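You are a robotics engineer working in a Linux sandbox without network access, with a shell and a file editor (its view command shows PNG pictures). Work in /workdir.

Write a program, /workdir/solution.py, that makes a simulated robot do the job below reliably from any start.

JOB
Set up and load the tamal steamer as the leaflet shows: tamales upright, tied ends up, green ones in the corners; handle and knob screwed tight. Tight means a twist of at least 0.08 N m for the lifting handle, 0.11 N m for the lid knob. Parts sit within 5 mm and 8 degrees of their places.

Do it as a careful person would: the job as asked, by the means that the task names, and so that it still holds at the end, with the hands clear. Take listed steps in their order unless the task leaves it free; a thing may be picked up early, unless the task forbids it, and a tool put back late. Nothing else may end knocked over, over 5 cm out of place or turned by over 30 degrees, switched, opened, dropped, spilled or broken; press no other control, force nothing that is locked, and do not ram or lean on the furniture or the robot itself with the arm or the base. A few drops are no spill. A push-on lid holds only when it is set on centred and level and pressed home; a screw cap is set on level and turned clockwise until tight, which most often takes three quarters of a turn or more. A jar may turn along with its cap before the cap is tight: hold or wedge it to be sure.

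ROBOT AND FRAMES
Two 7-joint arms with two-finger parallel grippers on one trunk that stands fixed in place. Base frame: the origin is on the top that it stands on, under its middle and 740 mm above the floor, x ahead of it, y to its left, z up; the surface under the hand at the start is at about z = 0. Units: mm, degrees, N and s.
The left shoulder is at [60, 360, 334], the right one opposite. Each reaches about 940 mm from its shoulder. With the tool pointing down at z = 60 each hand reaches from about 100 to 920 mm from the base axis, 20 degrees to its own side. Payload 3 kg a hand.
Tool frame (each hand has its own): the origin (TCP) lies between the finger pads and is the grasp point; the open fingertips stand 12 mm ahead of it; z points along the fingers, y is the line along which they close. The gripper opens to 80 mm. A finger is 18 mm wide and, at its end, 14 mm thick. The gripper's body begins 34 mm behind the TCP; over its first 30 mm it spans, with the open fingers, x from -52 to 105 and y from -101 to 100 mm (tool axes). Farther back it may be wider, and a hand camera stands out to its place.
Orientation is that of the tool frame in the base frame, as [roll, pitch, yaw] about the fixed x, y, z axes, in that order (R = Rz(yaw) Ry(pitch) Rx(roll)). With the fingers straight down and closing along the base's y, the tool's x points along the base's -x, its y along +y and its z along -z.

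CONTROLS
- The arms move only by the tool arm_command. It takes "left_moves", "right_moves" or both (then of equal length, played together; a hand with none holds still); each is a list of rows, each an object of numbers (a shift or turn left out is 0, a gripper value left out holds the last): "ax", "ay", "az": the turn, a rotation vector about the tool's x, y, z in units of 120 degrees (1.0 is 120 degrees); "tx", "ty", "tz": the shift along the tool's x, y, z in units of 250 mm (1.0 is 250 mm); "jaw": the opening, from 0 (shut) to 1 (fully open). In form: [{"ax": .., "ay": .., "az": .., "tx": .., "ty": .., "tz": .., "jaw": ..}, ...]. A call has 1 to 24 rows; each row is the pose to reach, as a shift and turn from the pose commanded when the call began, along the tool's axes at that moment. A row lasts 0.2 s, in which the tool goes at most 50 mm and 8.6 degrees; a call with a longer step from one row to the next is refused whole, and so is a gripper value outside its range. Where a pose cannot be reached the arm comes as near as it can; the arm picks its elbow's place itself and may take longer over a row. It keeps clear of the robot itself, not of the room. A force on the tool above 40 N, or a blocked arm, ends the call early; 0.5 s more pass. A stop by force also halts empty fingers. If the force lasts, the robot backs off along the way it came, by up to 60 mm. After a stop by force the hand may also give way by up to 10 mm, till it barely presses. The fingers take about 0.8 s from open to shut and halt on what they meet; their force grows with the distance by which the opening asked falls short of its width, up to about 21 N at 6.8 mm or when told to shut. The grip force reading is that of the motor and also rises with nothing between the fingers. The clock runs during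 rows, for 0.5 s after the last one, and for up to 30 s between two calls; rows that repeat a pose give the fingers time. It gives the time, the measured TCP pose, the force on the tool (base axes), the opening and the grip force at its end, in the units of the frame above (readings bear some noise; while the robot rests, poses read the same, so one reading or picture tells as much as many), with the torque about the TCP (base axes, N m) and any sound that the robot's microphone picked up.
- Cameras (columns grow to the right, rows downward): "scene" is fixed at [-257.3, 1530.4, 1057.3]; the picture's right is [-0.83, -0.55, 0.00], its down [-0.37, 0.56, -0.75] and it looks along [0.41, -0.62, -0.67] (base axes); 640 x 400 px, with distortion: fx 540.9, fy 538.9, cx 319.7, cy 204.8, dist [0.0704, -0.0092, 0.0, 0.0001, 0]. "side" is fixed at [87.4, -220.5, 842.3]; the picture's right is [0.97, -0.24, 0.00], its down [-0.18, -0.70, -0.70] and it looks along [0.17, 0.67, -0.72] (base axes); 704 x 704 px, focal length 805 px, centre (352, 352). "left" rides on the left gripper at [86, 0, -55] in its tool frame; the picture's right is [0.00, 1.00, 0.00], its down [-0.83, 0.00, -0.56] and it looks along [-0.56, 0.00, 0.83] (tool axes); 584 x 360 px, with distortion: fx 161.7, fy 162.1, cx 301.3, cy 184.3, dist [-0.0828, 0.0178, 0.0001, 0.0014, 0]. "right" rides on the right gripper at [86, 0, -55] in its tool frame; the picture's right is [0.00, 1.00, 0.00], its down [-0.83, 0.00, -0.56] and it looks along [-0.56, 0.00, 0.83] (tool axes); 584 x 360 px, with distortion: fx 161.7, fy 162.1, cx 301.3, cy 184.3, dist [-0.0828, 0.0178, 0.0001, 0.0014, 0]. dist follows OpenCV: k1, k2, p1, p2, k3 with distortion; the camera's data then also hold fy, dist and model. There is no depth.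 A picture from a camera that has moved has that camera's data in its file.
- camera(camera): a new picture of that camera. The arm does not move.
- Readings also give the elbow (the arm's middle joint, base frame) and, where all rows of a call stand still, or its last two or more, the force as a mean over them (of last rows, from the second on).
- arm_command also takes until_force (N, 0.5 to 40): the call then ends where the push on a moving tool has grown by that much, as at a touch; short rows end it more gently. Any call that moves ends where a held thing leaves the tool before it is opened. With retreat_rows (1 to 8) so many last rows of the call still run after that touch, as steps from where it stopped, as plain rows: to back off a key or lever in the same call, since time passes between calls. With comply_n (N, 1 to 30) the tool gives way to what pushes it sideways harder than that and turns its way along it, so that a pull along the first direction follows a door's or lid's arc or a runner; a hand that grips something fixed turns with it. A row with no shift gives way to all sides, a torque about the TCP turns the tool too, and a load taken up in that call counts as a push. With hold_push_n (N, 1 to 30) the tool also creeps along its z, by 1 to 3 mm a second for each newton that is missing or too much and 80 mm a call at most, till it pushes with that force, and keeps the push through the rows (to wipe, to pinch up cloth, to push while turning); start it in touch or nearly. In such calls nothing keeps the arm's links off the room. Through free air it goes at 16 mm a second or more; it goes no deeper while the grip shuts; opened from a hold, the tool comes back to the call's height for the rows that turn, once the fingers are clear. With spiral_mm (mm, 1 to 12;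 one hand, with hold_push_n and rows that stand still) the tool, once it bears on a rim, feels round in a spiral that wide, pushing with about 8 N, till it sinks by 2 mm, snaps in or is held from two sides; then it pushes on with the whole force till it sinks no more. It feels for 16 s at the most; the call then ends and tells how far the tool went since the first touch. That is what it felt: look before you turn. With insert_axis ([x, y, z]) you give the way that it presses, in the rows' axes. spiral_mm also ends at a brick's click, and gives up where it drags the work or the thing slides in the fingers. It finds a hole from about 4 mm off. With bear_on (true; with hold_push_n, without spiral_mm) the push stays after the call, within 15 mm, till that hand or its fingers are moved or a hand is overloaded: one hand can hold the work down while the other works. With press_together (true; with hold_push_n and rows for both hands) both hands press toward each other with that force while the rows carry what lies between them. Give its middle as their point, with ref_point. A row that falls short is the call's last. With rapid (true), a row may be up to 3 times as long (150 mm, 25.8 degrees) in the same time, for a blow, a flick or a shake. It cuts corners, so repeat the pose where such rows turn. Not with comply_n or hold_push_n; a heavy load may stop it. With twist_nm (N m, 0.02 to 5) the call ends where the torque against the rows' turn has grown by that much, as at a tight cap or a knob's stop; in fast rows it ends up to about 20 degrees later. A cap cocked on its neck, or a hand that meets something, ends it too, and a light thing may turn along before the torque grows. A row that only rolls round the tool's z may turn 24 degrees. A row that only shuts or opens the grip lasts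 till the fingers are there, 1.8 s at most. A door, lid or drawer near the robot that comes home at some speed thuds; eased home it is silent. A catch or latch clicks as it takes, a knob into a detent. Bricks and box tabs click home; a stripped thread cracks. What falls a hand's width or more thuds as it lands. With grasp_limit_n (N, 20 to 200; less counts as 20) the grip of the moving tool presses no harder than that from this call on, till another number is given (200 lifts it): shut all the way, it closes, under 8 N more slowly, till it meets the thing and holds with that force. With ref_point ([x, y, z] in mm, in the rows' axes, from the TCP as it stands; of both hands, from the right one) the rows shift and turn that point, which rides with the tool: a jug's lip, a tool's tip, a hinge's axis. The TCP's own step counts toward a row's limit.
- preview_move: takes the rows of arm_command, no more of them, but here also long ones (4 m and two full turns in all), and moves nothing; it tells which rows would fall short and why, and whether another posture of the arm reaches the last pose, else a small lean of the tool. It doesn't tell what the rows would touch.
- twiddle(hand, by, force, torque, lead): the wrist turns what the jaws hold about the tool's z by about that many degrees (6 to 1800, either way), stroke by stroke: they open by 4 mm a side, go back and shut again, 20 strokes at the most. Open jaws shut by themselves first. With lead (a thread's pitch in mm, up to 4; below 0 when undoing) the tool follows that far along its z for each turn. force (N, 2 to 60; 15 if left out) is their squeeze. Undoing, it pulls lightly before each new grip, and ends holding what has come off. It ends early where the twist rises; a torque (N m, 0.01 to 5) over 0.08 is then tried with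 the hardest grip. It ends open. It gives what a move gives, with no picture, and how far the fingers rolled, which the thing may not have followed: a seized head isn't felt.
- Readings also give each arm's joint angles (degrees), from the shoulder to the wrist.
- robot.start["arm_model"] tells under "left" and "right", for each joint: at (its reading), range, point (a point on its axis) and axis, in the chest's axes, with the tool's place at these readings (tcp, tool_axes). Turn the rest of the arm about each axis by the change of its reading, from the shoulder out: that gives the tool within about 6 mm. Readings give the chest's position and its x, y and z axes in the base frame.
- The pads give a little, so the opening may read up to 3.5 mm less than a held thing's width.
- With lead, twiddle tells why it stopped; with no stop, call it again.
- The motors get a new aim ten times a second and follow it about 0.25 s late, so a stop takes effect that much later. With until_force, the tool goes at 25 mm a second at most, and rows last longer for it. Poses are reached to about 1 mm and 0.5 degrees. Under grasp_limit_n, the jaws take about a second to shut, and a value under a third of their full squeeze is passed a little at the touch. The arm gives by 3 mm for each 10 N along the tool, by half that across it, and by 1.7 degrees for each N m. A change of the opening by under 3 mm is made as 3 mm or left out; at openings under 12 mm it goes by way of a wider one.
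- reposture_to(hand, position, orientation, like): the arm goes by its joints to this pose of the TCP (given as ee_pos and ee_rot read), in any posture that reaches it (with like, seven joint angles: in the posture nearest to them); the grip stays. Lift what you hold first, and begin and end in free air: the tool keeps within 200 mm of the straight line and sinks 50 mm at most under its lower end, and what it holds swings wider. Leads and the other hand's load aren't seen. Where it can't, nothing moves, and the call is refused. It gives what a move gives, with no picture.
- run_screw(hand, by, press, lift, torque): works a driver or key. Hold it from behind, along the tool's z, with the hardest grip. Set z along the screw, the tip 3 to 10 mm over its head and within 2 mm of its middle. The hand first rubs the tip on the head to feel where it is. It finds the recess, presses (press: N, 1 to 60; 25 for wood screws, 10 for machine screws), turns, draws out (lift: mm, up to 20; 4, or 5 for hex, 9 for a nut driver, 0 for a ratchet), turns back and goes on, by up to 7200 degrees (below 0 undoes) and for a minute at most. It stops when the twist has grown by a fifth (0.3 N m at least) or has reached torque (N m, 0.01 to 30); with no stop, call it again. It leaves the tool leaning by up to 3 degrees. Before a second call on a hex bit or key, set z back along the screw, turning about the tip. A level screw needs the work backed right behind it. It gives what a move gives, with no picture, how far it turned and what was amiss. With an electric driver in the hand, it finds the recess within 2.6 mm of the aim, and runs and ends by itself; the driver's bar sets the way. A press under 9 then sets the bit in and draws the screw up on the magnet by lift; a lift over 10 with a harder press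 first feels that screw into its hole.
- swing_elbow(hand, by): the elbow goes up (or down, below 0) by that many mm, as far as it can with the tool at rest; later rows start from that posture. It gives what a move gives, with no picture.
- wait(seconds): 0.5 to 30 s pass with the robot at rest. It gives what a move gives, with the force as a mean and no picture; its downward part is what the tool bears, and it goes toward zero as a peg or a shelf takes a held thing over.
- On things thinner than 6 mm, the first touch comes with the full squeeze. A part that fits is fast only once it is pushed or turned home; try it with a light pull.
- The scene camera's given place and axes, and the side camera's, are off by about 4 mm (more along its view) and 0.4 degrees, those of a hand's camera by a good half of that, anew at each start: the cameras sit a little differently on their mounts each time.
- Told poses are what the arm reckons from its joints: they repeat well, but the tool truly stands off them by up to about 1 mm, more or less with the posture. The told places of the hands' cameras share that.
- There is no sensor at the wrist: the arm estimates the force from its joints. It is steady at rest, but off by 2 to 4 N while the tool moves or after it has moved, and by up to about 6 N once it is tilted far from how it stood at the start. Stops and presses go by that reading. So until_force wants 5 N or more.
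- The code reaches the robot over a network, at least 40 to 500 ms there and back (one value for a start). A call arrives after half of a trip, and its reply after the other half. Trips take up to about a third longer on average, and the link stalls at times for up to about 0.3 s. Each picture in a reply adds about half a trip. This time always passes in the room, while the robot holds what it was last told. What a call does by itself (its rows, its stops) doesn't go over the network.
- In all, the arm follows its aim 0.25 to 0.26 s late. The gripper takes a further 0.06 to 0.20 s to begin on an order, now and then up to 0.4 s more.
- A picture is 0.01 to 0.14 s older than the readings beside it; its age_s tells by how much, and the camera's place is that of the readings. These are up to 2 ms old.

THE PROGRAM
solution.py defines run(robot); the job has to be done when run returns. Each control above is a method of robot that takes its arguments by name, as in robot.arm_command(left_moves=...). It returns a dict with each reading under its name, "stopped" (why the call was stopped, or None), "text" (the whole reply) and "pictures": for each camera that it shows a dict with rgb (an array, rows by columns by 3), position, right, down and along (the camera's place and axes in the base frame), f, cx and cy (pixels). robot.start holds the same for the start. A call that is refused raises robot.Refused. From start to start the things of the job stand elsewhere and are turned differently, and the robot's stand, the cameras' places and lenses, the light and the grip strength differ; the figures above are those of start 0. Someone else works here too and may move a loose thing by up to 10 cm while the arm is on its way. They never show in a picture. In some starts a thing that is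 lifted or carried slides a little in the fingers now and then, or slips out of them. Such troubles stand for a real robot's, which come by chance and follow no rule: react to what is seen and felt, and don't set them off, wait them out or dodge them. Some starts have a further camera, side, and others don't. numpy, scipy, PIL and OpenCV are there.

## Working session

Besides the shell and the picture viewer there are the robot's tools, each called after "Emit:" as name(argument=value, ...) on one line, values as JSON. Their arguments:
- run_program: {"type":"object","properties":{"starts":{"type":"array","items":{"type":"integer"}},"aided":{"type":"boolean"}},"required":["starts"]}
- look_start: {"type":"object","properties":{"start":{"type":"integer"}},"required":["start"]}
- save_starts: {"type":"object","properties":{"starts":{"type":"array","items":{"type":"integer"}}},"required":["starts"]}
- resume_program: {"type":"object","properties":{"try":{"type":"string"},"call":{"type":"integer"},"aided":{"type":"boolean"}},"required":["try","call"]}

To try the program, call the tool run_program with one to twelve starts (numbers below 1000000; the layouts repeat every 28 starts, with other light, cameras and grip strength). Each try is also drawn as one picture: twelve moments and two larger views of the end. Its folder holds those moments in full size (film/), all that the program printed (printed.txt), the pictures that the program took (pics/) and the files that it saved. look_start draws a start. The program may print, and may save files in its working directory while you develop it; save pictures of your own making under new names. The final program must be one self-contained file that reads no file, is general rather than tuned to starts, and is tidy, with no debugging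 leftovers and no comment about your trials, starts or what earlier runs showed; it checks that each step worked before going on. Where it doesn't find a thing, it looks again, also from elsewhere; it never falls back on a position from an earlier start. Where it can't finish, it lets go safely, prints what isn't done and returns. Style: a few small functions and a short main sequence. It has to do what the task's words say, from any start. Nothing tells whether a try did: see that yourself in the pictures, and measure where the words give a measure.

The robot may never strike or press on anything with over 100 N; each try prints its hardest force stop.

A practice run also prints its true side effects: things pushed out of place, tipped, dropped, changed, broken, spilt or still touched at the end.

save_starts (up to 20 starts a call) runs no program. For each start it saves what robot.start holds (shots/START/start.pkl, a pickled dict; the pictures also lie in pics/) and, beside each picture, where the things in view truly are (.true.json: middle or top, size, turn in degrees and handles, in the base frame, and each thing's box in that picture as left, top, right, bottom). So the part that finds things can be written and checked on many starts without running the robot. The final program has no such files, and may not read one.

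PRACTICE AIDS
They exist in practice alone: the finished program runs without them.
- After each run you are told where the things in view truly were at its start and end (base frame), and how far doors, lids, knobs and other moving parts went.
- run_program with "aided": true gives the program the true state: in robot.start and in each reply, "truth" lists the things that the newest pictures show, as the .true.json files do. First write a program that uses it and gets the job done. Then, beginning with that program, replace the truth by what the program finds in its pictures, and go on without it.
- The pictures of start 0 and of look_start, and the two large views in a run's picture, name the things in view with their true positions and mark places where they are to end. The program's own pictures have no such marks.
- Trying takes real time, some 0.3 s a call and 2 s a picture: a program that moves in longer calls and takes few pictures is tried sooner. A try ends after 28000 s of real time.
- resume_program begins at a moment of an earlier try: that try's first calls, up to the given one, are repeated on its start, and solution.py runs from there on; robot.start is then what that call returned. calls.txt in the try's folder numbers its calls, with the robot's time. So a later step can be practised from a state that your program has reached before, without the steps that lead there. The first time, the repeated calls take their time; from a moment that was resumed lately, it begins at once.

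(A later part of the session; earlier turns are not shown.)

```bash
cd /workdir && wc -l src/*.py && cat src/arm.py
```

```text
  200 src/arm.py
   67 src/dev.py
  435 src/job.py
  400 src/see.py
 1102 total
"""Sets up and loads the tamal steamer with the left arm and the camera on its hand."""
from collections import namedtuple
from functools import partial
from itertools import product
from types import SimpleNamespace

import cv2
import numpy as np
from scipy.optimize import least_squares
from scipy.spatial.transform import Rotation

UP = np.array([0.0, 0.0, 1.0])
SHOULDER = np.array([60.0, 360.0, 334.0])
CAMERA = np.array([86.0, 0.0, -55.0])
OVERHEAD = 34.0


class Trouble(Exception):
    pass


# Geometry. A pose is (x, y, z, yaw), with pitch and roll if need be; models are lists of convex solids, given by their corners.

def turn(axis, degrees):
    return Rotation.from_euler(axis, degrees, degrees=True).as_matrix()


def heading(yaw):
    return np.array([np.cos(np.radians(yaw)), np.sin(np.radians(yaw)), 0.0])


def bearing(point):
    return np.degrees(np.arctan2(point[1] - SHOULDER[1], point[0] - SHOULDER[0]))


def wrap(angle, middle=0.0, period=360):
    return (angle - middle + period / 2) % period - period / 2 + middle


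def at(point, z):
    return np.array([point[0], point[1], z], float)


def apart(one, other):
    return np.hypot(one[0] - other[0], one[1] - other[1])


def tool_axes(yaw, lean):
    """Fingers down and closing across yaw; lean tips the wrist toward yaw, away from the camera's side."""
    return turn("z", yaw) @ turn("y", lean) @ np.diag([-1.0, 1.0, -1.0])


def overhead(camera, yaw):
    """The tool's pose and opening with which the hand camera looks straight down from that point."""
    return np.asarray(camera, float) - tool_axes(yaw, OVERHEAD) @ CAMERA, yaw, OVERHEAD, 80


def placed(points, pose):
    return points @ turn("ZYX", [*pose[3:], 0, 0][:3]).T + pose[:3]


def circle(radius, z, count=48, depth=None):
    angle = np.arange(count) * 2 * np.pi / count
    return np.c_[radius * np.cos(angle), (depth or radius) * np.sin(angle), np.full(count, z)]


def lathe(*sections, count=48, flatten=1.0):
    return np.vstack([circle(flatten * radius, z, count, radius) for radius, z in sections])


def tube(one, other, radius):
    ball = lathe(*[(radius * np.cos(a), radius * np.sin(a)) for a in (-1.2, -0.6, 0, 0.6, 1.2)], count=12)
    return np.vstack([ball + one, ball + other])


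def box(x, y, z, spacing=1000):
    ticks = [np.linspace(low, high, 2 + int((high - low) / spacing)) for low, high in (x, y, z)]
    return np.stack(np.meshgrid(*ticks), -1).reshape(-1, 3)


# Motion

class Arm:
    def __init__(self, robot, side):
        self.robot, self.side, self.reply = robot, side, robot.start
        self.yaw, self.mount, self.table = 0.0, np.zeros(6), np.full(3, 180.0)
        self.strength, self.taken_at, self.view = None, None, None
        self.adopt()

    def read(self, name):
        return self.reply[f"{self.side}_{name}"]

    def measured(self):
        return np.array(self.read("ee_pos"), float), turn("xyz", self.read("ee_rot"))

    def adopt(self, yaw_near=None):
        """Takes the measured pose as the commanded one."""
        self.pos, self.rot = self.measured()
        self.goal = self.pos
        self.yaw = wrap(np.degrees(np.arctan2(-self.rot[0, 1], self.rot[1, 1])), self.yaw if yaw_near is None else yaw_near)
        self.lean = np.degrees(np.arctan2(self.rot[2, 0], -self.rot[2, 2]))

    def row(self, pos, rot):
        shift = self.rot.T @ (pos - self.pos) / 250
        twist = Rotation.from_matrix(self.rot.T @ rot).as_rotvec(degrees=True) / 120
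        return dict(zip(("tx", "ty", "tz", "ax", "ay", "az"), map(float, [*shift, *twist])))

    def send(self, rows, **options):
        self.reply = self.robot.arm_command(**{f"{self.side}_moves": rows}, **options)
        stopped = self.reply["stopped"]
        if stopped:
            self.adopt()
            if "left the tool" in stopped:
                self.taken_at = None
                raise Trouble("it slipped out of the fingers")
        return stopped

    def arrive(self, waypoint):
        """Checks that the waypoint was reached and corrects a share of the error with the next move."""
        self.goal, (self.yaw, self.lean) = waypoint[:3], waypoint[3:]
        pos, rot = self.measured()
        aimed = tool_axes(self.yaw, self.lean)
        gap = Rotation.from_matrix(aimed.T @ rot).as_rotvec(degrees=True)
        if np.linalg.norm(pos - self.goal) > 6 or np.linalg.norm(gap) > 3:
            self.adopt()
            raise Trouble("the arm fell short of a pose")
        self.pos = self.goal + 0.3 * (pos - self.goal)
        self.rot = aimed @ Rotation.from_rotvec(0.3 * gap, degrees=True).as_matrix()

    def move(self, pos=None, yaw=None, lean=None, jaw=None, step=40, **options):
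        """A straight move. With until_force it tells whether it ended at a touch."""
        here = np.r_[self.goal, self.yaw, self.lean]
        way = np.r_[self.goal if pos is None else pos, self.yaw if yaw is None else yaw, self.lean if lean is None else lean] - here
        count = max(1, int(np.ceil(max(np.linalg.norm(way[:3]) / step, np.hypot(*way[3:]) / 7.5))))
        path = [here + way * (k + 1) / count for k in range(count)]
        for first in range(0, count, 24):
            part = path[first:first + 24]
            rows = [self.row(p[:3], tool_axes(*p[3:])) for p in part]
            if jaw is not None:
                rows[0]["jaw"] = jaw / 80
            if self.send(rows, **options):
                if "until_force" in options:
                    return True
                raise Trouble("the hand met something on its way")
            self.arrive(part[-1])
        return False

    def rise(self, height):
        if self.goal[2] < height - 2:
            self.move(at(self.goal, height))

    def lower(self, pos, step=5, force=10):
        """A move that ends at a touch; a touch counts when it is felt twice."""
        for _ in range(2):
            if not self.move(pos, step=step, until_force=force):
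                return

    def travel(self, pos, yaw=0.0, lean=0.0, jaw=None, above=210):
        """Up, across and down; a short way is taken directly."""
        if apart(pos, self.goal) > 30 or abs(yaw - self.yaw) > 30:
            self.rise(above)
            self.move(at(pos, max(above, pos[2])), yaw, lean, jaw)
        if np.linalg.norm(np.r_[pos - self.goal, yaw - self.yaw, lean - self.lean]) > 0.05:
            self.move(pos, yaw, lean, jaw)

    def straighten_elbow(self):
        if abs(self.read("joint angles")[2]) > 35:
            self.rise(270)
            neutral = [-bearing(self.goal), 0, 0, 150, 0, 60, self.yaw - bearing(self.goal)]
            self.reply = self.robot.reposture_to(hand=self.side, position=self.read("ee_pos"), orientation=self.read("ee_rot"),
                                                 like=[float(angle) for angle in neutral])
            self.adopt()

    def jaws(self, opening, limit=200):
        self.send([{"jaw": opening / 80}], grasp_limit_n=limit)
        return self.read("gripper_width")

    def close_on(self, pos, opening, widths, limit=200, slack=2.5):
        """Goes down round a thing, closes to that opening and checks the width that it holds."""
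        self.lower(pos)
        if np.linalg.norm(self.goal - pos) > slack:
            raise Trouble("the fingers met something")
        if not widths[0] < self.jaws(opening, limit) < widths[1]:
            raise Trouble("the grip missed")
        self.taken_at = (self.goal, self.yaw, self.lean)

    def release(self, margin=10):
        self.taken_at = None
        self.jaws(min(80, self.read("gripper_width") + margin))

    def look(self):
        picture = self.robot.camera(camera=self.side)["pictures"][self.side]
        self.view = View(picture, self.measured(), self.read("gripper_width"), self.mount, self.table)
        return self.view

    def look_down(self, camera, yaw=0.0, above=210):
        self.travel(*overhead(camera, yaw), above)
        return self.look()
```

```bash
cd /workdir && cat src/see.py
```

```text
# Pictures

def ramp(value, zero, one):
    return np.clip((value - zero) / (one - zero), 0, 1)


def sample(image, pixels):
    pixels = np.asarray(pixels, np.float32).reshape(len(pixels), -1, 2)
    return cv2.remap(image, pixels, None, cv2.INTER_LINEAR, borderMode=cv2.BORDER_CONSTANT)


class View:
    """One picture of the hand camera, with colours relative to the table's."""

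    def __init__(self, picture, tool, opening, mount, table):
        self.picture, self.tool = picture, tool
        self.matrix = np.array([[picture["f"], 0, picture["cx"]], [0, picture["fy"], picture["cy"]], [0, 0, 1.0]])
        self.remount(mount)
        self.r, self.g, self.b = cv2.split(np.float32(np.asarray(picture["rgb"]) / table))
        self.free = np.zeros_like(self.r)
        self.free[2:int(picture["cy"] + 0.72 * picture["fy"]), 2:-2] = 1
        for side in (1, -1):
            for part in FINGER:
                corners = self.project(tool[0] + ((part + [0, opening / 2, 0]) * [1, side, 1]) @ tool[1].T)
                cv2.fillConvexPoly(self.free, cv2.convexHull(np.int32(corners.round())), 0)

    def remount(self, mount):
        told = np.array([self.picture[axis] for axis in ("right", "down", "along")], float)
        self.place = self.picture["position"] + mount[:3] @ told
        self.axes = Rotation.from_rotvec(mount[3:], degrees=True).as_matrix() @ told

    def flat(self, points):
        seen = (points - self.place) @ self.axes.T
        return np.clip(seen[..., :2] / np.maximum(seen[..., 2:], 1e-3), -4, 4)

    def project(self, points):
        x, y = np.moveaxis(self.flat(points), -1, 0)
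        k1, k2, p1, p2, k3 = self.picture["dist"]
        rr = x * x + y * y
        gain = 1 + rr * (k1 + rr * (k2 + rr * k3))
        bent = [x * gain + 2 * p1 * x * y + p2 * (rr + 2 * x * x), y * gain + p1 * (rr + 2 * y * y) + 2 * p2 * x * y]
        return np.stack(bent, -1) * self.matrix.diagonal()[:2] + self.matrix[:2, 2]

    def plan(self, feature, centre, half, pitch=1.0):
        """The feature as seen from straight above on the level of centre, and the place of each cell."""
        ticks = np.arange(-int(half / pitch), int(half / pitch) + 1) * pitch
        points = np.stack(np.meshgrid(ticks, ticks, [0.0], indexing="ij"), -1)[:, :, 0] + centre[:3]
        return sample(feature, self.project(points)), points

    def values(self, feature, points):
        return sample(feature, self.project(points))


def table_colour(view):
    colours = np.asarray(view.picture["rgb"])[view.free > 0]
    low, high = np.percentile(colours.sum(1), (55, 85))
    return np.median(colours[(colours.sum(1) >= low) & (colours.sum(1) <= high)], 0)


def ratio(low, high):
    return (low + 0.02) / (high + 0.02)


def blue(view):
    return ramp(ratio(view.r, view.b), 0.8, 0.55) * ramp(ratio(view.g, view.b), 1.0, 0.85)


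def red(view):
    return ramp(ratio(view.g, view.r), 0.6, 0.45)


def green(view):
    leaf = ramp(ratio(view.r, view.g), 1.0, 0.88) * ramp(ratio(view.b, view.g), 0.9, 0.75)
    return cv2.morphologyEx(leaf, cv2.MORPH_CLOSE, np.ones((7, 7), np.uint8))


def corn(view):
    hue = ratio(view.g, view.r)
    yellow = cv2.blur(hue - ratio(view.b, view.g), (3, 3))
    return ramp(yellow - np.percentile(yellow[view.free > 0], 60), 0.06, 0.11) * ramp(hue, 0.68, 0.75) * ramp(hue, 1.2, 1.1)


def wood(view):
    return ramp(ratio(view.b, view.r), 0.8, 0.65) * ramp(ratio(view.g, view.r), 0.92, 0.84) * (1 - red(view))


def black(view):
    return ramp(np.maximum(view.r, view.b) / np.percentile(view.g[view.free > 0], 75), 0.6, 0.4)


def thin_dark(image, size):
    around = cv2.morphologyEx(image, cv2.MORPH_CLOSE, cv2.getStructuringElement(cv2.MORPH_ELLIPSE, (size, size)))
    return (around - image) / (around + 0.05)


def dim(view):
    return -view.r


def unblue(view):
    return view.r - 0.3 * view.b


def leafy(view):
    return 2 * view.g - view.r - view.b


def outline(view, solids, pose):
    """Model points on the visible silhouette of convex solids, with their outward directions in the picture."""
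    flats = [np.float32(view.flat(placed(solid, pose))) for solid in solids]
    orders = [cv2.convexHull(flat, returnPoints=False)[:, 0] for flat in flats]
    points, normals = [], []
    for k, solid in enumerate(solids):
        loop = solid[np.r_[orders[k], orders[k][0]]]
        length = np.r_[0, np.cumsum(np.linalg.norm(np.diff(view.project(placed(loop, pose)), axis=0), axis=1))]
        marks = np.arange(0, length[-1], max(1.5, length[-1] / 300))
        here, ahead = (np.stack([np.interp(marks + d, length, c) for c in loop.T], 1) for d in (0, 0.3))
        pixels = view.project(placed(here, pose))
        along = view.project(placed(ahead, pose)) - pixels
        keep = sample(view.free, pixels)[:, 0] > 0.99
        for other in set(range(len(solids))) - {k}:
            hull = flats[other][orders[other]]
            keep &= [cv2.pointPolygonTest(hull, tuple(p), True) < -0.004 for p in view.flat(placed(here, pose))]
        points.append(here[keep])
        normals.append((along[:, ::-1] * [1, -1] / (np.linalg.norm(along, axis=1, keepdims=True) + 1e-9))[keep])
    return np.vstack(points), np.vstack(normals)


def steepest_drop(feature, pixels, normals, reach):
    offsets = np.arange(-reach, reach + 0.1, 0.25)
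    rays = pixels[:, None] + offsets[:, None] * normals[:, None]
    drop = sample(feature, rays - 0.75 * normals[:, None]) - sample(feature, rays + 0.75 * normals[:, None])
    best = np.argmax(drop * np.exp(-0.5 * (offsets / reach) ** 2), 1)
    weight = np.maximum(drop, 0) ** 3 * (abs(offsets - offsets[best, None]) <= 1.25) + 1e-12
    return (weight * offsets).sum(1) / weight.sum(1), drop[np.arange(len(drop)), best]


def fit(views, edge, solids, pose, free=(0, 1), reaches=(7, 4, 2.5)):
    """Lays a model's silhouette on the places where the edge feature drops. Gives the pose and the share that agrees."""
    pose, free, features = np.array(pose, float), list(free), [edge(view) for view in views]
    for reach in reaches:
        outlines = [outline(view, solids, pose) for view in views]
        if min(len(points) for points, _ in outlines) < 20:
            return pose, 0.0

        def pixels():
            return [view.project(placed(points, pose)) for view, (points, _) in zip(views, outlines)]

        def misses(values):
            pose[free] = values[1:]
            return ((np.vstack(pixels()) - before) * np.vstack(normals)).sum(1) + values[0] - offset

        before, normals, guess = np.vstack(pixels()), [normal for _, normal in outlines], np.r_[0, pose[free]]
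        offset, drop = np.hstack([steepest_drop(*ray, reach) for ray in zip(features, pixels(), normals)])
        sure = ramp(drop, 0.02, max(0.05, np.median(drop)))
        best = least_squares(lambda v: np.r_[sure * misses(v), 2 * v[0], 0.02 * (v - guess)], guess, loss="cauchy", f_scale=reach / 6)
        agreed = np.mean((abs(misses(best.x)) < 1.2) & (drop > 0.03))
    return pose, agreed


def template(solid_list, yaw, pitch):
    """Weights that reward a band inside a model's outline, seen from above, and punish one outside it."""
    half = int(max(np.linalg.norm(solid[:, :2], axis=1).max() for solid in solid_list) / pitch) + 8
    shape = np.zeros((2 * half + 1, 2 * half + 1), np.uint8)
    for solid in solid_list:
        corners = placed(solid, [0, 0, 0, yaw])[:, 1::-1] / pitch + half
        cv2.fillConvexPoly(shape, cv2.convexHull(np.int32(corners.round())), 1)
    inside, outside = (cv2.distanceTransform(side, cv2.DIST_L2, 3) for side in (shape, 1 - shape))
    inside, outside = (inside > 1) & (inside < 9), (outside > 1) & (outside < 6)
    return inside / inside.sum() - outside / outside.sum()


def candidates(view, thing, near, half, pitch=2.0):
    """Poses at which the thing's colour fills its outline, the best first."""
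    mask, points = view.plan(thing.colour(view) * view.free, at(near, near[2] + thing.level), half + 110, pitch)
    scores = np.array([cv2.filter2D(mask, -1, template(thing.rough, yaw, pitch), borderType=cv2.BORDER_CONSTANT) for yaw in thing.yaws])
    best = scores.max(0) * (np.abs(points[..., :2] - near[:2]).max(2) <= half)
    for _ in range(8):
        cell = np.unravel_index(np.argmax(best), best.shape)
        if best[cell] < 0.4:
            return
        yield np.r_[at(points[cell], near[2]), thing.yaws[np.argmax(scores[(slice(None), *cell)])]]
        best[np.linalg.norm(points - points[cell], axis=2) < 42] = 0


def find_all(view, thing, near, half):
    """Poses at which the thing's outline fits the picture and each of its solids shows its colour."""
    free = (0, 1, 3) if len(thing.yaws) > 1 else (0, 1)
    colour, found = thing.colour(view), []
    for guess in candidates(view, thing, near, half):
        pose, agreed = fit([view], thing.edge, thing.solids, guess, free)
        filled = min(view.values(colour, placed((solid + solid.mean(0)) / 2, pose)).mean() for solid in thing.solids)
        if agreed > thing.agreement and filled > 0.55 and all(apart(pose, other) > 30 for other in found):
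            found.append(pose)
    return found


def find_tamales(view, near, half, colour):
    """The middles of the tamales of that colour, with x toward the tuft and y across the wide side."""
    lying = find_all(view, tamal(colour, False), at(near, 24), half + 40)
    upright = [pose for pose in find_all(view, tamal(colour, True), at(near, 0), half) if all(apart(pose, other) > 50 for other in lying)]
    return [np.r_[pose, 0, 0] for pose in lying] + [np.r_[at(pose, 49), 0, -90, 0] for pose in upright]


def find_tamal(view, near, half, colour):
    return min(find_tamales(view, near, half, colour), key=partial(apart, near), default=None)


def stands(pose):
    return pose[4] < -60


def refine_tamal(views, pose):
    """Two views give a tamal's height, its tilt and how it is turned about its axis."""
    spin, free = (3, (0, 1, 2, 3)) if stands(pose) else (5, (0, 1, 2, 3, 4, 5))
    fits = [fit(views, leafy, LYING, pose + angle * np.eye(6)[spin], free, (7, 5, 3, 2.5)) for angle in (10, 80)]
    return max(fits, key=lambda result: result[1])[0]


def plumb_lean(view, colour):
    """The tool's lean at which a tamal that may have sagged in the fingers hangs plumb, from where its base shows."""
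    angles, (pos, rot) = np.arange(-10, 80), view.tool
    rims = np.array([box((10, 10), (-8, 8), (89, 89), 4) @ (rot @ turn("y", angle)).T for angle in angles])
    covered = np.cumsum(view.values(colour(view), pos + rims).mean(1) - 0.4)
    if covered.max() < 4 or np.argmax(covered) == len(angles) - 1:
        raise Trouble("the tamal does not hang in the fingers as it should")
    return -float(angles[np.argmax(covered)])


def find_pot(view, near, half):
    """The pot's middle from its rim, and its yaw from its two grips."""
    bars = np.array([[side * x, y, 81.4] for side in (1, -1) for x, y in [(120, -14), (120, 0), (120, 14), (111, 27), (111, -27)]])
    lines = thin_dark(view.r, 11) * view.free
    for pose in [near] * (len(near) == 4) + list(candidates(view, POT, at(near, 0), half)):
        pose = fit([view], dim, POT.rough, pose)[0]
        match = [view.values(lines, placed(bars, np.r_[pose[:3], yaw])).mean() for yaw in range(-90, 90)]
        pose, agreed = fit([view], dim, POT.solids, np.r_[pose[:3], np.argmax(match) - 90], (0, 1, 3), (4, 2.5, 2.5))
        if max(match) > 0.25 and agreed > 0.5:
            return pose
    return None


def find_lid(view, near, half):
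    """The lid by its outline and its bare boss; from close by, the boss gives the middle."""
    for pose in find_all(view, LID, near, half):
        if view.values(blue(view), placed(circle(4, 58), pose)).mean() < 0.6 < view.values(blue(view), placed(circle(25, 53), pose)).mean():
            centre, agreed = fit([view], unblue, BOSS, pose, reaches=(6, 3, 2))
            return centre if agreed > 0.6 else pose
    return None


def find_leaflet(view, near, half):
    """The near corner of the leaflet's foot, from the blue disc that is printed there."""
    places = at(near, 33) + box((-half, half), (-half, half), (0, 0), 4)
    inside, outside = (view.values(blue(view), places[:, None] + circle(radius, 0, 16) @ turn("y", -59).T).mean(1) for radius in (20, 33))
    return places[np.argmax(inside - outside)] - [20, 85, 33] if max(inside - outside) > 0.7 else None


def stands_free(view, pose, radius, z):
    return view.values(black(view) + 1 - view.free, placed(circle(radius, z), pose)).mean() < 0.4


def find_handle(view, near, half):
    for pose in find_all(view, HANDLE, at(near, 0), half):
        if stands_free(view, pose, 26, 68) and view.values(wood(view), placed(circle(15, 8), pose)).mean() > 0.25:
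            return pose
    return None


def find_knob(view, near, half):
    knobs = find_all(view, KNOB, near, half)
    return next((pose for pose in knobs if stands_free(view, pose, 34, 20) and view.values(blue(view), placed(circle(24, 20), pose)).mean() < 0.2), None)


def find_stand(view, near, half):
    """The middle of the two red dividers in their stand."""
    for pose in candidates(view, RED_PAIR, at(near, 0), half):
        pose, agreed = fit([view], RED_PAIR.edge, RED_PAIR.solids, pose, (0, 1, 3), (10, 7, 4, 2.5))
        if agreed > 0.4:
            return pose
    return None


def find_top_edge(view, near, silver):
    """A standing divider seen from right above: a bright line with two slots, or a red line with two ends."""
    feature = view.g if silver else view.r - view.g
    stations, across = np.arange(-40, 41, 2.0) * (1 if silver else 1.6), np.arange(-12, 12.1, 0.25)
    grid = np.stack(np.meshgrid(stations, across, [0.0], indexing="ij"), -1)[:, :, 0]
    strip = view.values(feature, placed(grid, near))
    ridge = cv2.blur(strip, (9, 1)) - np.maximum(*(np.roll(cv2.blur(strip, (9, 1)), shift, 1) for shift in (14, -14)))
    offsets = across[16:-16][np.argmax(ridge[:, 16:-16], 1)]
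    line = least_squares(lambda v: v[0] + v[1] * stations - offsets, [np.median(offsets), 0], loss="cauchy", f_scale=0.4)
    if np.mean(abs(line.fun) < 1) < 0.7:
        return None
    pose = np.r_[placed(np.array([0, line.x[0], 0]), near), near[3] + np.degrees(line.x[1])]
    ticks, shifts = np.arange(-100, 100.1, 0.25), np.arange(-14, 14.01, 0.1)
    profile = cv2.GaussianBlur(view.values(feature, placed(np.outer(ticks, [1, 0, 0]), pose)), (1, 9), 0)[:, 0]
    level = np.log(np.maximum(profile, 0) + 0.1)
    marks = [(19, 0.5), (23.5, -1), (28, 0.5)] if silver else [(75, 1), (77, -1)]
    score = sum(weight * np.interp(shifts + side * x, ticks, level) for x, weight in marks for side in (1, -1))
    if score.max() < 0.25:
        return None
    weight = np.maximum(score - 0.7 * score.max(), 0) * (abs(shifts - shifts[np.argmax(score)]) < 2.5)
    return np.r_[pose[:3] + heading(pose[3]) * np.average(shifts, weights=weight), pose[3]]


def guess_rack(view, near, half):
    """The pose and apparent scale at which the rack's rings of holes cover most dark spots."""
    grey, points = view.plan(view.g, near, half + 75)
    spots = view.plan(view.free, near, half + 75)[0] * thin_dark(grey, 9)
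    options = []
    for scale in np.arange(0.92, 1.07, 0.02):
        radius = np.hypot(*np.mgrid[-75:76, -75:76]) / scale
        kernel = np.cos((radius - 21.2) * 2 * np.pi / 13.7) * (radius > 14.4) * (radius < 69.2)
        score = cv2.filter2D(spots, -1, kernel, borderType=cv2.BORDER_CONSTANT)
        options.append((score.max(), scale, np.argmax(score)))
    _, scale, cell = max(options)
    poses = [np.r_[points.reshape(-1, 3)[cell], yaw] for yaw in range(180)]
    return max(poses, key=lambda p: sample(spots, (placed(scale * HOLES, p) - points[0, 0])[:, 1::-1]).sum()), scale


def find_rack(view, near, half):
    """The rack's pose, with the numbers and the pixels of the holes that were seen."""
    pose, scale = guess_rack(view, near, half)
    values = np.r_[pose[[0, 1, 3]], scale]
    patch = box((-4, 4), (-4, 4), (0, 0), 0.5)
    patch = patch[np.linalg.norm(patch, axis=1) < 4.2]

    def holes(v):
        return placed(v[3] * HOLES, [v[0], v[1], near[2], v[2]])

    for _ in range(3):
        cells = holes(values)[:, None] + patch
        grey = view.values(view.g, cells)
        weight = np.maximum(np.percentile(grey, 45, axis=1, keepdims=True) - grey, 1e-6)
        found = (cells * weight[..., None]).sum(1) / weight.sum(1)[:, None]
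        good = (grey.min(1) < 0.85 * np.percentile(grey, 75, axis=1)) & (view.values(view.free, cells).min(1) > 0.99)
        if good.sum() < 30:
            return None
        values = least_squares(lambda v: (holes(v) - found)[good].ravel(), values, loss="cauchy", f_scale=0.4).x
    good &= np.linalg.norm(holes(values) - found, axis=1) < 1.2
    pose[[0, 1, 3]] = values[:3]
    return (pose, good, view.project(found[good])) if good.sum() >= 30 else None


def rack_pose(view, near, half):
    sighting = find_rack(view, near, half)
    return sighting and sighting[0]


def solve_mount(views, sightings):
    """The camera's error on its mount that makes all sightings of the rack agree."""
    pose = sightings[-1][0]

    def misses(values):
        holes = placed(HOLES, [values[6], values[7], pose[2], values[8]])
        errors = [0.3 * values[:3], 3 * values[3:6]]
        for view, (own, good, pixels) in zip(views, sightings):
            view.remount(values[:6])
            twin = holes if np.cos(np.radians(own[3] - pose[3])) > 0 else 2 * holes.mean(0) - holes
            errors.append((view.project(twin[good]) - pixels).ravel())
        return np.concatenate(errors)

    best = least_squares(misses, np.r_[np.zeros(6), pose[[0, 1, 3]]], loss="soft_l1", f_scale=0.3)
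    return best.x[:6], np.median(abs(misses(best.x)))


# The parts, in millimetres

BOARD, RACK_TOP, RACK_SEAT, LID_SEAT = 14.0, 20.2, 24.4, 90.0
Thing = namedtuple("Thing", "solids rough level colour edge yaws agreement", defaults=[[0], 0.6])

FINGER = [box((-10, 10), (-1, 16), (-10, 13)), np.vstack([box((-11, 11), (0, 20), (-8, -4)), box((-14, 14), (10, 44), (-34, -30))])]
HOLES = np.vstack([circle(21.2 + 13.7 * ring, 0, 10 + 6 * ring) for ring in range(4)])
POT_BODY = [lathe((90, 2), (94.2, 96.4), (91.8, 98.8), count=96)]
POT_GRIPS = [tube([side * x0, y0, 81.4], [side * x1, y1, 81.4], 3.3) for side in (1, -1)
             for x0, y0, x1, y1 in [(95, 27.5, 112, 27.5), (95, -27.5, 112, -27.5), (120, -19.5, 120, 19.5)]]
LID_SOLIDS = [lathe((86, 0), (96, 8.4), (96, 11.4)), lathe((85.3, 12), (85.3, 42.8), (10, 54))]
BOSS = [lathe((8.7, 56.2), (8.7, 58.2)), lathe((2.2, 55), (2.2, 68))]
HANDLE_HEAD = [lathe((11.7, 55.5), (11.7, 72.4), (8.7, 76))]
KNOB_SOLIDS = [lathe((10.7, 0), (10.7, 14)), lathe((16.5, 15.4), (16.5, 26), (15, 27.5))]
RED_PLATES = [box((-76, 76), (y - 1.5, y + 1.5), (25, 60)) for y in (-17, 17)]
UPRIGHT = [lathe((15.8, 0), (18.1, 5), (18.6, 42), (17.8, 57), (15.8, 67), (8.4, 79), count=24, flatten=0.85),
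           lathe((8.4, 79), (13, 97.5), count=24, flatten=0.82)]
LYING = [solid[:, ::-1] + [-49, 0, 0] for solid in UPRIGHT]

POT = Thing(POT_BODY + POT_GRIPS, POT_BODY, 97, blue, dim)
LID = Thing(LID_SOLIDS, LID_SOLIDS[1:], 43, blue, dim)
HANDLE = Thing(HANDLE_HEAD, HANDLE_HEAD, 68, black, dim)
KNOB = Thing(KNOB_SOLIDS, KNOB_SOLIDS, 22, black, dim)
FITTED_KNOB = Thing(KNOB_SOLIDS, KNOB_SOLIDS, 22, lambda view: 1 - blue(view), lambda view: -blue(view))
RED_PAIR = Thing(RED_PLATES, [np.vstack(RED_PLATES)], 55, red, lambda view: view.r - 1.5 * view.g, range(-90, 90, 6))


def tamal(colour, upright):
    if upright:
        return Thing(UPRIGHT, UPRIGHT, 60, colour, leafy, [0], 0.4)
    return Thing(LYING, LYING, 3, colour, leafy, range(-180, 180, 10))
```

```bash
cd /workdir && cat src/job.py
```

```text
# Finding, fetching and fitting

VANTAGES = [((330, 800, 400), -90), ((480, 260, 360), 0), ((290, 680, 340), 0), ((330, 280, 380), 0), ((430, 560, 400), 0),
            ((420, 880, 400), 0)]
HAND = np.vstack([box((-32, 32), (-101, 101), (-100, -34), 12), box((-52, -32), (-20, 20), (-90, -38), 12),
                  box((69, 116), (-21, 21), (-86, -43), 12), lathe(*[(50, z) for z in range(-290, -99, 19)])])
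FINGER_CORE = np.vstack([box((-9, 9), (0, 14), (-26, 12), 9), box((-11, 11), (14, 28), (-34, -26), 9)])
WAYS = [(0, 30), (0, 35), (0, 40), (0, 45), (0, 25), (0, 10), (0, 0), (180, 0), (180, 15), (180, 30), (180, 45)]
AROUND = sorted(product((0, -2, 2, -4, 4, -6, 6), (0, -1.5, 1.5)), key=lambda shift: np.hypot(shift[0] / 2, shift[1]))


def seek(arm, finder, level, first):
    for camera, yaw in VANTAGES[first:] + VANTAGES[:first]:
        pose = finder(arm.look_down(camera, yaw), at(camera, level), 330)
        if pose is not None:
            return pose
    raise Trouble("it is nowhere to be seen")


def close_in(arm, finder, pose, hover, above=210):
    """Looks from the hovering pose until the thing stays where it was last seen."""
    for _ in range(4):
        arm.travel(*hover(pose), above)
        last, pose = pose, finder(arm.look(), pose, 110)
        note("close", pose)
        if pose is None:
            raise Trouble("it was lost from sight")
        if apart(last, pose) < 5:
            return pose
    raise Trouble("it does not stay still")


def take(arm, pos, width, yaw, lean=0.0, room=20):
    arm.jaws(width + room)
    arm.travel(pos + 22 * UP, yaw, lean)
    arm.close_on(pos, 0, (max(0.45 * width, width - 3.5), width + 3.5))
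    arm.strength = arm.read("grip_force")


def seat(arm, pos, yaw, clear, slack, shifts=((0, 0),), lean=0.0, step=3):
    """Lowers what is held from `clear` above pos; where it catches, it tries again a little aside."""
    for along, across in shifts:
        aim = pos + along * heading(yaw) + across * heading(yaw + 90)
        arm.travel(aim + clear * UP, yaw, lean)
        arm.lower(aim, step, force=6)
        if arm.goal[2] < pos[2] + slack:
            return
        arm.rise(pos[2] + clear)
    raise Trouble("it does not go into its place")


def inspect(arm, site):
    """Looks down on the pot and notes where it stands now."""
    view = arm.look_down(at(site.pot, 270 if site.lid is None else 330) + [0, 15, 0], 90)
    arm.straighten_elbow()
    pot = find_pot(view, site.pot, 110)
    note("pot", pot)
    site.pot = site.pot if pot is None else pot
    return view


def twist_felt(arm, **options):
    """The mean torque about the tool while it turns clockwise by small steps."""
    readings = []
    for _ in range(6):
        arm.send([{"az": 2 / 120}, {"az": 4 / 120}], **options)
        readings.append(arm.read("torque")[2])
    return np.mean(readings)


def stroke(arm, centre, yaw, width, feel):
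    """Grips, turns clockwise under a light press and lets go. With feel, it gives the torque that stopped the turn."""
    arm.travel(centre, yaw, jaw=width + 10, above=centre[2])
    if abs(arm.jaws(0) - width) > 3.5:
        raise Trouble("the grip missed")
    stopped = arm.send([{"az": 15 * k / 120} for k in range(1, 16)], hold_push_n=12, twist_nm=0.25 if feel else 0.4)
    torque = twist_felt(arm, hold_push_n=12) if feel and stopped else 0.0
    arm.send([{"tz": -3.5 / 250}])
    arm.release()
    torque -= twist_felt(arm) if feel and stopped else 0.0
    arm.adopt(yaw - 140)
    note("stroke", stopped, torque, arm.goal, arm.yaw)
    arm.move(centre, yaw, 0)
    return torque


def recover(arm):
    """Puts what is still held back where it was taken from, lets go and rises."""
    if arm.taken_at:
        pos, yaw, lean = arm.taken_at
        arm.travel(pos + 60 * UP, yaw, lean, above=235)
        try:
            seat(arm, pos + UP, yaw, 30, 10, AROUND[:5], lean)
        except Trouble:
            arm.lower(pos)
    arm.release()
    arm.rise(235)


# Rack, handle and dividers

def calibrate(arm, site):
    """Measures the table's colour and the camera's true place on the hand, with the rack's holes as a pattern."""
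    rack = close_in(arm, rack_pose, seek(arm, rack_pose, RACK_TOP, 0), lambda pose: (at(pose, 105), -90, 0, 80))
    views = []
    for pose in [(at(rack, 105), -90), (at(rack, 105), 90), (at(rack, 105), 0), overhead(at(rack, 215), 0)]:
        arm.travel(*pose, above=105)
        views.append(arm.look())
    sightings = [find_rack(view, rack, 30) for view in views]
    mount, miss = solve_mount(views, sightings) if all(sightings) else (None, np.inf)
    note("mount", mount, miss)
    if miss > 0.25:
        raise Trouble("the pictures of the rack do not agree")
    arm.mount, arm.table = mount, table_colour(views[-1])
    site.pot = seek(arm, find_pot, 0, 2)
    site.leaflet = find_leaflet(arm.look_down(at(site.pot, 330) - [0, 120, 0], 90), site.pot[:3] + [220, -150, 0], 160)
    note("leaflet", site.leaflet)


def place_rack(arm, site):
    rack = close_in(arm, rack_pose, seek(arm, rack_pose, RACK_TOP, 0), lambda pose: (at(pose, 100), 0, 0, 40))
    take(arm, at(rack, 55), 5.2, 0)
    site.bare = rack
    seat(arm, at(site.pot, 66), 0, 100, 12, AROUND, step=5)
    arm.release(16)


def rack_seated(view, site):
    site.rack = rack_pose(view, at(site.pot, RACK_SEAT), 12)
    note("rack", site.rack)
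    return site.rack is not None and apart(site.rack, site.pot) < 14


def start_handle(arm, site):
    handle = close_in(arm, find_handle, seek(arm, find_handle, 0, 0), lambda pose: (at(pose, 115), 90, 0, 50))
    take(arm, at(handle, 68), 23.3, 90)
    seat(arm, at(site.rack, 109), bearing(site.rack) + 90, 18, 7, AROUND, step=2)
    stroke(arm, arm.goal, arm.yaw, 23.3, False)


def handle_started(view, site):
    return rack_seated(view, site) and view.values(black(view) * (1 - blue(view)), placed(circle(8, 118), np.r_[at(site.rack, 0), 0])).mean() > 0.5


def tighten_handle(arm, site):
    """The handle is tight when it drags the rack round although that is pressed onto the pot's floor."""
    centre, yaw = at(site.rack, 112), bearing(site.rack) + 90
    arm.travel(centre, yaw, jaw=40)
    for _ in range(8):
        stroke(arm, centre, yaw, 23.3, False)
        rack = rack_pose(arm.look(), site.rack, 12)
        note("rack", rack)
        if rack is not None:
            site.rack, turned = rack, abs(wrap(rack[3] - site.rack[3], 0, 180))
            if turned > 25:
                site.tight.add("handle")
                return


def centre_rack(arm, site):
    if apart(site.rack, site.pot) > 1.5:
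        take(arm, at(site.rack, 112), 23.3, wrap(np.degrees(np.arctan2(*(site.pot - site.rack)[1::-1])) + 90, bearing(site.pot), 180))
        arm.move(at(site.pot, 113), step=2)
        arm.release()


def rack_centred(view, site):
    return handle_started(view, site) and apart(site.rack, site.pot) < 2.5


def place_divider(arm, site, silver, side):
    if site.stand is None:
        site.stand = close_in(arm, find_stand, seek(arm, find_stand, 0, 0), lambda pose: overhead(at(pose, 250), 0))
    plate = np.r_[placed(np.array([0, 17 * side - 68 * silver, 60.0]), site.stand), site.stand[3]]
    plate = find_top_edge(arm.look_down(at(plate, 218), plate[3]), plate, silver)
    note("plate", plate)
    if plate is None:
        raise Trouble("the divider is not in its stand")
    gap = {station: apart(plate[:3] + station * heading(plate[3]), site.pot) for station in (36, 58, -58)}
    station = 36 if gap[36] > 140 else max(gap, key=gap.get)
    take(arm, at(plate, 66) + station * heading(plate[3]), 2.6, plate[3], room=10)
    place = divider_place(site, silver, side)
    seat(arm, at(place, 84.5) + abs(station) * heading(place[3]), place[3] - 180 * (station < 0), 88, 12, AROUND, step=4)
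    arm.release(7)


def divider_place(site, silver, side):
    yaw = site.pot[3] + 90 * silver
    return np.r_[at(site.pot, 78.4) + side * 23.5 * heading(yaw + 90), yaw]


def divider_seated(view, site, silver, side):
    """Its top edge shows as a bright or red line where it belongs."""
    feature = view.g if silver else view.r - view.g
    grid = box((-70, 70), (-6, 6), (0, 0), 1.01).reshape(13, -1, 3)
    strip = view.values(feature, placed(grid, divider_place(site, silver, side)))
    ridge = strip[4:9].max(0) - np.minimum(strip[0], strip[-1])
    shares = [np.mean(half > 0.04) for half in np.array_split(ridge, 2)]
    note("ridge", np.array(shares), np.percentile(ridge, (20, 50, 80)), np.argmax(strip.mean(1)) - 6)
    return min(shares) > 0.7


# Tamales

def tuft(pose):
    return placed(np.array([41.0, 0, 0]), pose) + 2 * UP


def has_room(site, pos, yaw, lean, opening, others):
    """Whether the hand can stand there, clear of the arm itself, the pot, the leaflet and those tamales."""
    axes = tool_axes(yaw, lean)
    if np.linalg.norm(pos - 213 * axes[:, 2] - SHOULDER) < 320 or abs(yaw - bearing(pos) + 45) > 150:
        return False
    finger = FINGER_CORE + [0, opening / 2, 0]
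    x, y, z = (pos + np.vstack([HAND, finger, finger * [1, -1, 1]]) @ axes.T).T
    posts = [(SHOULDER, 105, 450), (site.pot, 99, 104), *[(site.pot[:3] + out * heading(site.pot[3]), 39, 90) for out in (98, -98)]]
    for pose, (along, radius) in product(others, [(-32, 19), (-5, 19), (16, 16), (38, 13)]):
        middle = placed(np.array([along, 0, 0]), pose)
        posts.append((middle, radius + 2, middle[2] + radius))
    if any(np.any((apart((x, y), middle) < radius) & (z < top)) for middle, radius, top in posts):
        return False
    return site.leaflet is None or not np.any((x > site.leaflet[0] + 0.6 * z) & (y > site.leaflet[1] - 8))


def way_to_grip(site, pose, others):
    """The tool's yaw and lean for a tamal's tuft: across the wide side of an upright one, best from beyond a lying one."""
    ways = [(flip + angle, 30) for angle in (0, 90, 45, -45) for flip in (0, 180)] if stands(pose) else WAYS
    ways = [(wrap(pose[3] + angle, bearing(pose) - 45), lean) for angle, lean in ways]
    return next((way for way in ways if has_room(site, tuft(pose), *way, 38, others)), None)


def way_to_nudge(site, pose, others):
    """How one fingertip swings an end of a lying tamal toward the free board: the tool's start and stop, yaw and lean."""
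    options = []
    for end in (1, -1):
        side = np.sign((pose[:3] + 42 * end * heading(pose[3]) - site.row[:3]) @ heading(pose[3] + 90))
        swung = pose[3] - 38 * end * side
        result = np.r_[pose[:3] + 20 * end * (heading(swung) - heading(pose[3])), swung, 0, 0]
        yaws = bearing(pose) - 45 + np.arange(-140, 141, 7)
        for lean, gap, yaw, finger in product((30, 38, 45, 15, 0), (45, 35), yaws, (47, -47)):
            start, stop = (placed(np.array([along * end, across * side, 12]), pose[:4]) - finger * heading(yaw + 90)
                           for along, across in [(42, gap), (28, -18)])
            if has_room(site, start, yaw, lean, 80, [pose, *others]) and has_room(site, stop, yaw, lean, 80, others):
                options.append((way_to_grip(site, result, others) is None, -end, start, stop, yaw, lean))
                break
    if not options:
        raise Trouble("the hand has no room at the tamal")
    return min(options)[2:]


def nudge(arm, start, stop, yaw, lean):
    arm.travel(start + 40 * UP, yaw, lean, jaw=80, above=150)
    arm.lower(start)
    arm.move(stop, step=5, until_force=10)
    arm.move(arm.goal + 0.1 * (start - stop))
    arm.rise(150)


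def pinch(arm, pose, yaw, lean, colour):
    """Takes a tamal by its tuft; a banana leaf bears only about half of the grip's force."""
    across = (placed(np.array([0, 1.0, 0]), pose) - pose[:3]) @ heading(yaw + 90)
    opening = 17 + 3 * across ** 2 - max(2.3, 72 / arm.strength) if colour is green else 12
    arm.travel(tuft(pose) + 25 * UP, yaw, lean, jaw=38, above=140)
    arm.close_on(tuft(pose), opening, (opening + 0.7, 25), limit=20, slack=8)


def stand_up(arm, site, pose, colour):
    """Stands the tamal in the fingers on the bare spot. After an awkward grip it is only laid where the first one lay."""
    arm.move(at(arm.goal, 118), step=15)
    if arm.lean < 25 or abs(wrap(arm.yaw - pose[3])) > 90:
        arm.move(at(site.lane, 118), wrap(arm.yaw - pose[3] + site.lane[3], -100))
        arm.lower(at(tuft(site.lane), 33), step=8)
    else:
        arm.move(at(site.spot, 118), 0)
        arm.move(lean=-30)
        arm.move(lean=max(plumb_lean(arm.look(), colour), -56))
        note("plumb", arm.lean)
        arm.move(at(site.spot, 100))
        arm.lower(at(site.spot, 88), step=2, force=6)
    arm.release(20)
    arm.rise(140)


def loose_tamales(view, near, half, colour, site):
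    return [pose for pose in find_tamales(view, near, half, colour) if apart(pose, site.pot) > 110] or None


def choose_spot(site, row):
    """A bare spot beyond the end of the row of tamales, where the hand keeps clear of the leaflet."""
    site.row, site.lane = np.median(row, 0), min(row, key=lambda pose: pose[1])
    site.spot = at(site.row, 0) + [125, -145, 0]
    if site.leaflet is not None:
        site.spot[1] = min(site.spot[1], site.leaflet[1] - 115)


def survey(arm, pose, colour):
    """A tamal's exact pose from two pictures, and the other tamales around it."""
    def hover(pose):
        return np.array([np.clip(pose[0] + 40, 300, max(500, pose[0])), pose[1], 140]), 0, 30, 80

    pose, first = close_in(arm, partial(find_tamal, colour=colour), pose, hover, 140), arm.view
    arm.move(arm.goal - [0, 70, 0])
    pose = refine_tamal([first, arm.look()], pose)
    note("survey", pose)
    return pose, [other for kind in (green, corn) for other in find_tamales(first, pose, 120, kind) if apart(other, pose) > 25]


def take_upright_tamal(arm, site, colour):
    """Ends with a tamal of that colour hanging in the fingers; a lying one is first stood up."""
    pose = None
    for _ in range(8):
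        if pose is None:
            found = seek(arm, partial(loose_tamales, colour=colour, site=site), BOARD, 1)
            if site.spot is None:
                choose_spot(site, found)
            pose = min(found, key=lambda pose: (not stands(pose), apart(pose, site.spot)))
        pose, others = survey(arm, pose, colour)
        way = way_to_grip(site, pose, others)
        note("way", way, len(others))
        if way is None:
            nudge(arm, *way_to_nudge(site, pose, others))
            continue
        pinch(arm, pose, *way, colour)
        if stands(pose):
            return
        stand_up(arm, site, pose, colour)
        pose = arm.goal - [40, 0, 0]
    raise Trouble("no tamal could be stood up")


def load_tamal(arm, site, colour, cell, axis):
    take_upright_tamal(arm, site, colour)
    place = placed(np.array([*cell, RACK_SEAT + 91.5]), site.pot)
    yaw = wrap(site.pot[3] + axis, bearing(place), 180)
    arm.move(at(arm.goal, 150), step=15)
    arm.move(at(site.pot, 150) + (at(arm.goal, 0) - at(site.pot, 0)) * min(1, 190 / apart(arm.goal, site.pot)))
    arm.travel(at(place, 228), yaw, 30, above=228)
    seat(arm, place, yaw, 112, 20, AROUND[:9], 30, step=5)
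    arm.release(10)


def tamal_loaded(view, site, colour, cell, axis):
    top = placed(circle(6, RACK_SEAT + 96) + [*cell, 0], site.pot)
    note("tuft", view.values(colour(view), top).mean())
    return view.values(colour(view), top).mean() > 0.5


# Lid and knob

def place_lid(arm, site):
    lid = close_in(arm, find_lid, seek(arm, find_lid, 0, 0), lambda pose: (at(pose, 125), 0, 0, 60))
    take(arm, at(lid, 71.5), 5.2, 0)
    seat(arm, at(site.pot, 160), 0, 50, 4, AROUND)
    arm.release(16)
    site.lid = at(site.pot, LID_SEAT)


def lid_seated(view, site):
    site.lid = find_lid(view, at(site.pot, LID_SEAT), 30)
    note("lid", site.lid)
    return site.lid is not None and apart(site.lid, site.pot) < 4


def start_knob(arm, site):
    knob = seek(arm, find_knob, 0, 2)
    if apart(knob, SHOULDER) < 300:
        knob = close_in(arm, find_knob, knob, lambda pose: (at(pose, 85), bearing(pose) + 20, 25, 70))
        take(arm, at(knob, 24), 32.5, arm.yaw, 25)
        seat(arm, at(site.bare, 24), arm.yaw, 25, 3, lean=25)
        arm.release(16)
        knob = at(site.bare, 0)
    knob = close_in(arm, find_knob, knob, lambda pose: (at(pose, 75), 90, 0, 70))
    take(arm, at(knob, 24), 32.5, 90)
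    seat(arm, at(site.lid, 171), bearing(site.lid) + 90, 20, 8, AROUND, step=2)
    stroke(arm, arm.goal, arm.yaw, 32.5, False)


def knob_started(view, site):
    site.knob = next(iter(find_all(view, FITTED_KNOB, at(site.pot, LID_SEAT + 59), 20)), None)
    note("knob", site.knob)
    return site.knob is not None and apart(site.knob, site.pot) < 5


def tighten_knob(arm, site):
    centre, yaw = at(site.knob, 173.5), bearing(site.knob) + 90
    arm.travel(centre, yaw, jaw=50)
    if any(stroke(arm, centre, yaw, 32.5, True) > 0.16 for _ in range(8)):
        site.tight.add("knob")


# The sequence

def step(name, act, check, **details):
    return name, partial(act, **details), partial(check, **details)


STEPS = [step("finding the pot", calibrate, lambda view, site: True),
         step("the rack", place_rack, rack_seated),
         step("the lifting handle", start_handle, handle_started),
         step("tightening the handle", tighten_handle, lambda view, site: handle_started(view, site) and "handle" in site.tight),
         step("centring the rack", centre_rack, rack_centred),
         *[step(f"a {name} divider", place_divider, divider_seated, silver=name == "silver", side=side)
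           for name in ("silver", "red") for side in (-1, 1)],
         *[step("a green tamal", load_tamal, tamal_loaded, colour=green, cell=(x, y), axis=0) for y in (45.5, -45.5) for x in (-45.5, 45.5)],
         *[step("a corn tamal", load_tamal, tamal_loaded, colour=corn, cell=48 * heading(axis)[:2], axis=axis) for axis in (180, 90, -90, 0)],
         step("the lid", place_lid, lid_seated),
         step("the knob", start_knob, knob_started),
         step("tightening the knob", tighten_knob, lambda view, site: knob_started(view, site) and "knob" in site.tight)]


def attempt(arm, site, name, act, check):
    """Does a step and looks whether it worked, up to four times."""
    for _ in range(4):
        try:
            try:
                act(arm, site)
            except Trouble as trouble:
                print(f"Trouble with {name}: {trouble}.")
                recover(arm)
            if site.pot is not None and check(inspect(arm, site), site):
                return True
        except Trouble as trouble:
            print(f"Trouble after {name}: {trouble}.")
    return False


def run(robot):
    arm = Arm(robot, "left")
    site = SimpleNamespace(pot=None, stand=None, spot=None, lid=None, tight=set())
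    Arm(robot, "right").travel(np.array([420.0, -360.0, 380.0]), above=380)
    for number, details in enumerate(STEPS):
        if not attempt(arm, site, *details):
            print("Not done:", ", ".join(name for name, *_ in STEPS[number:]))
            return
    print("The steamer is set up and loaded.")
```

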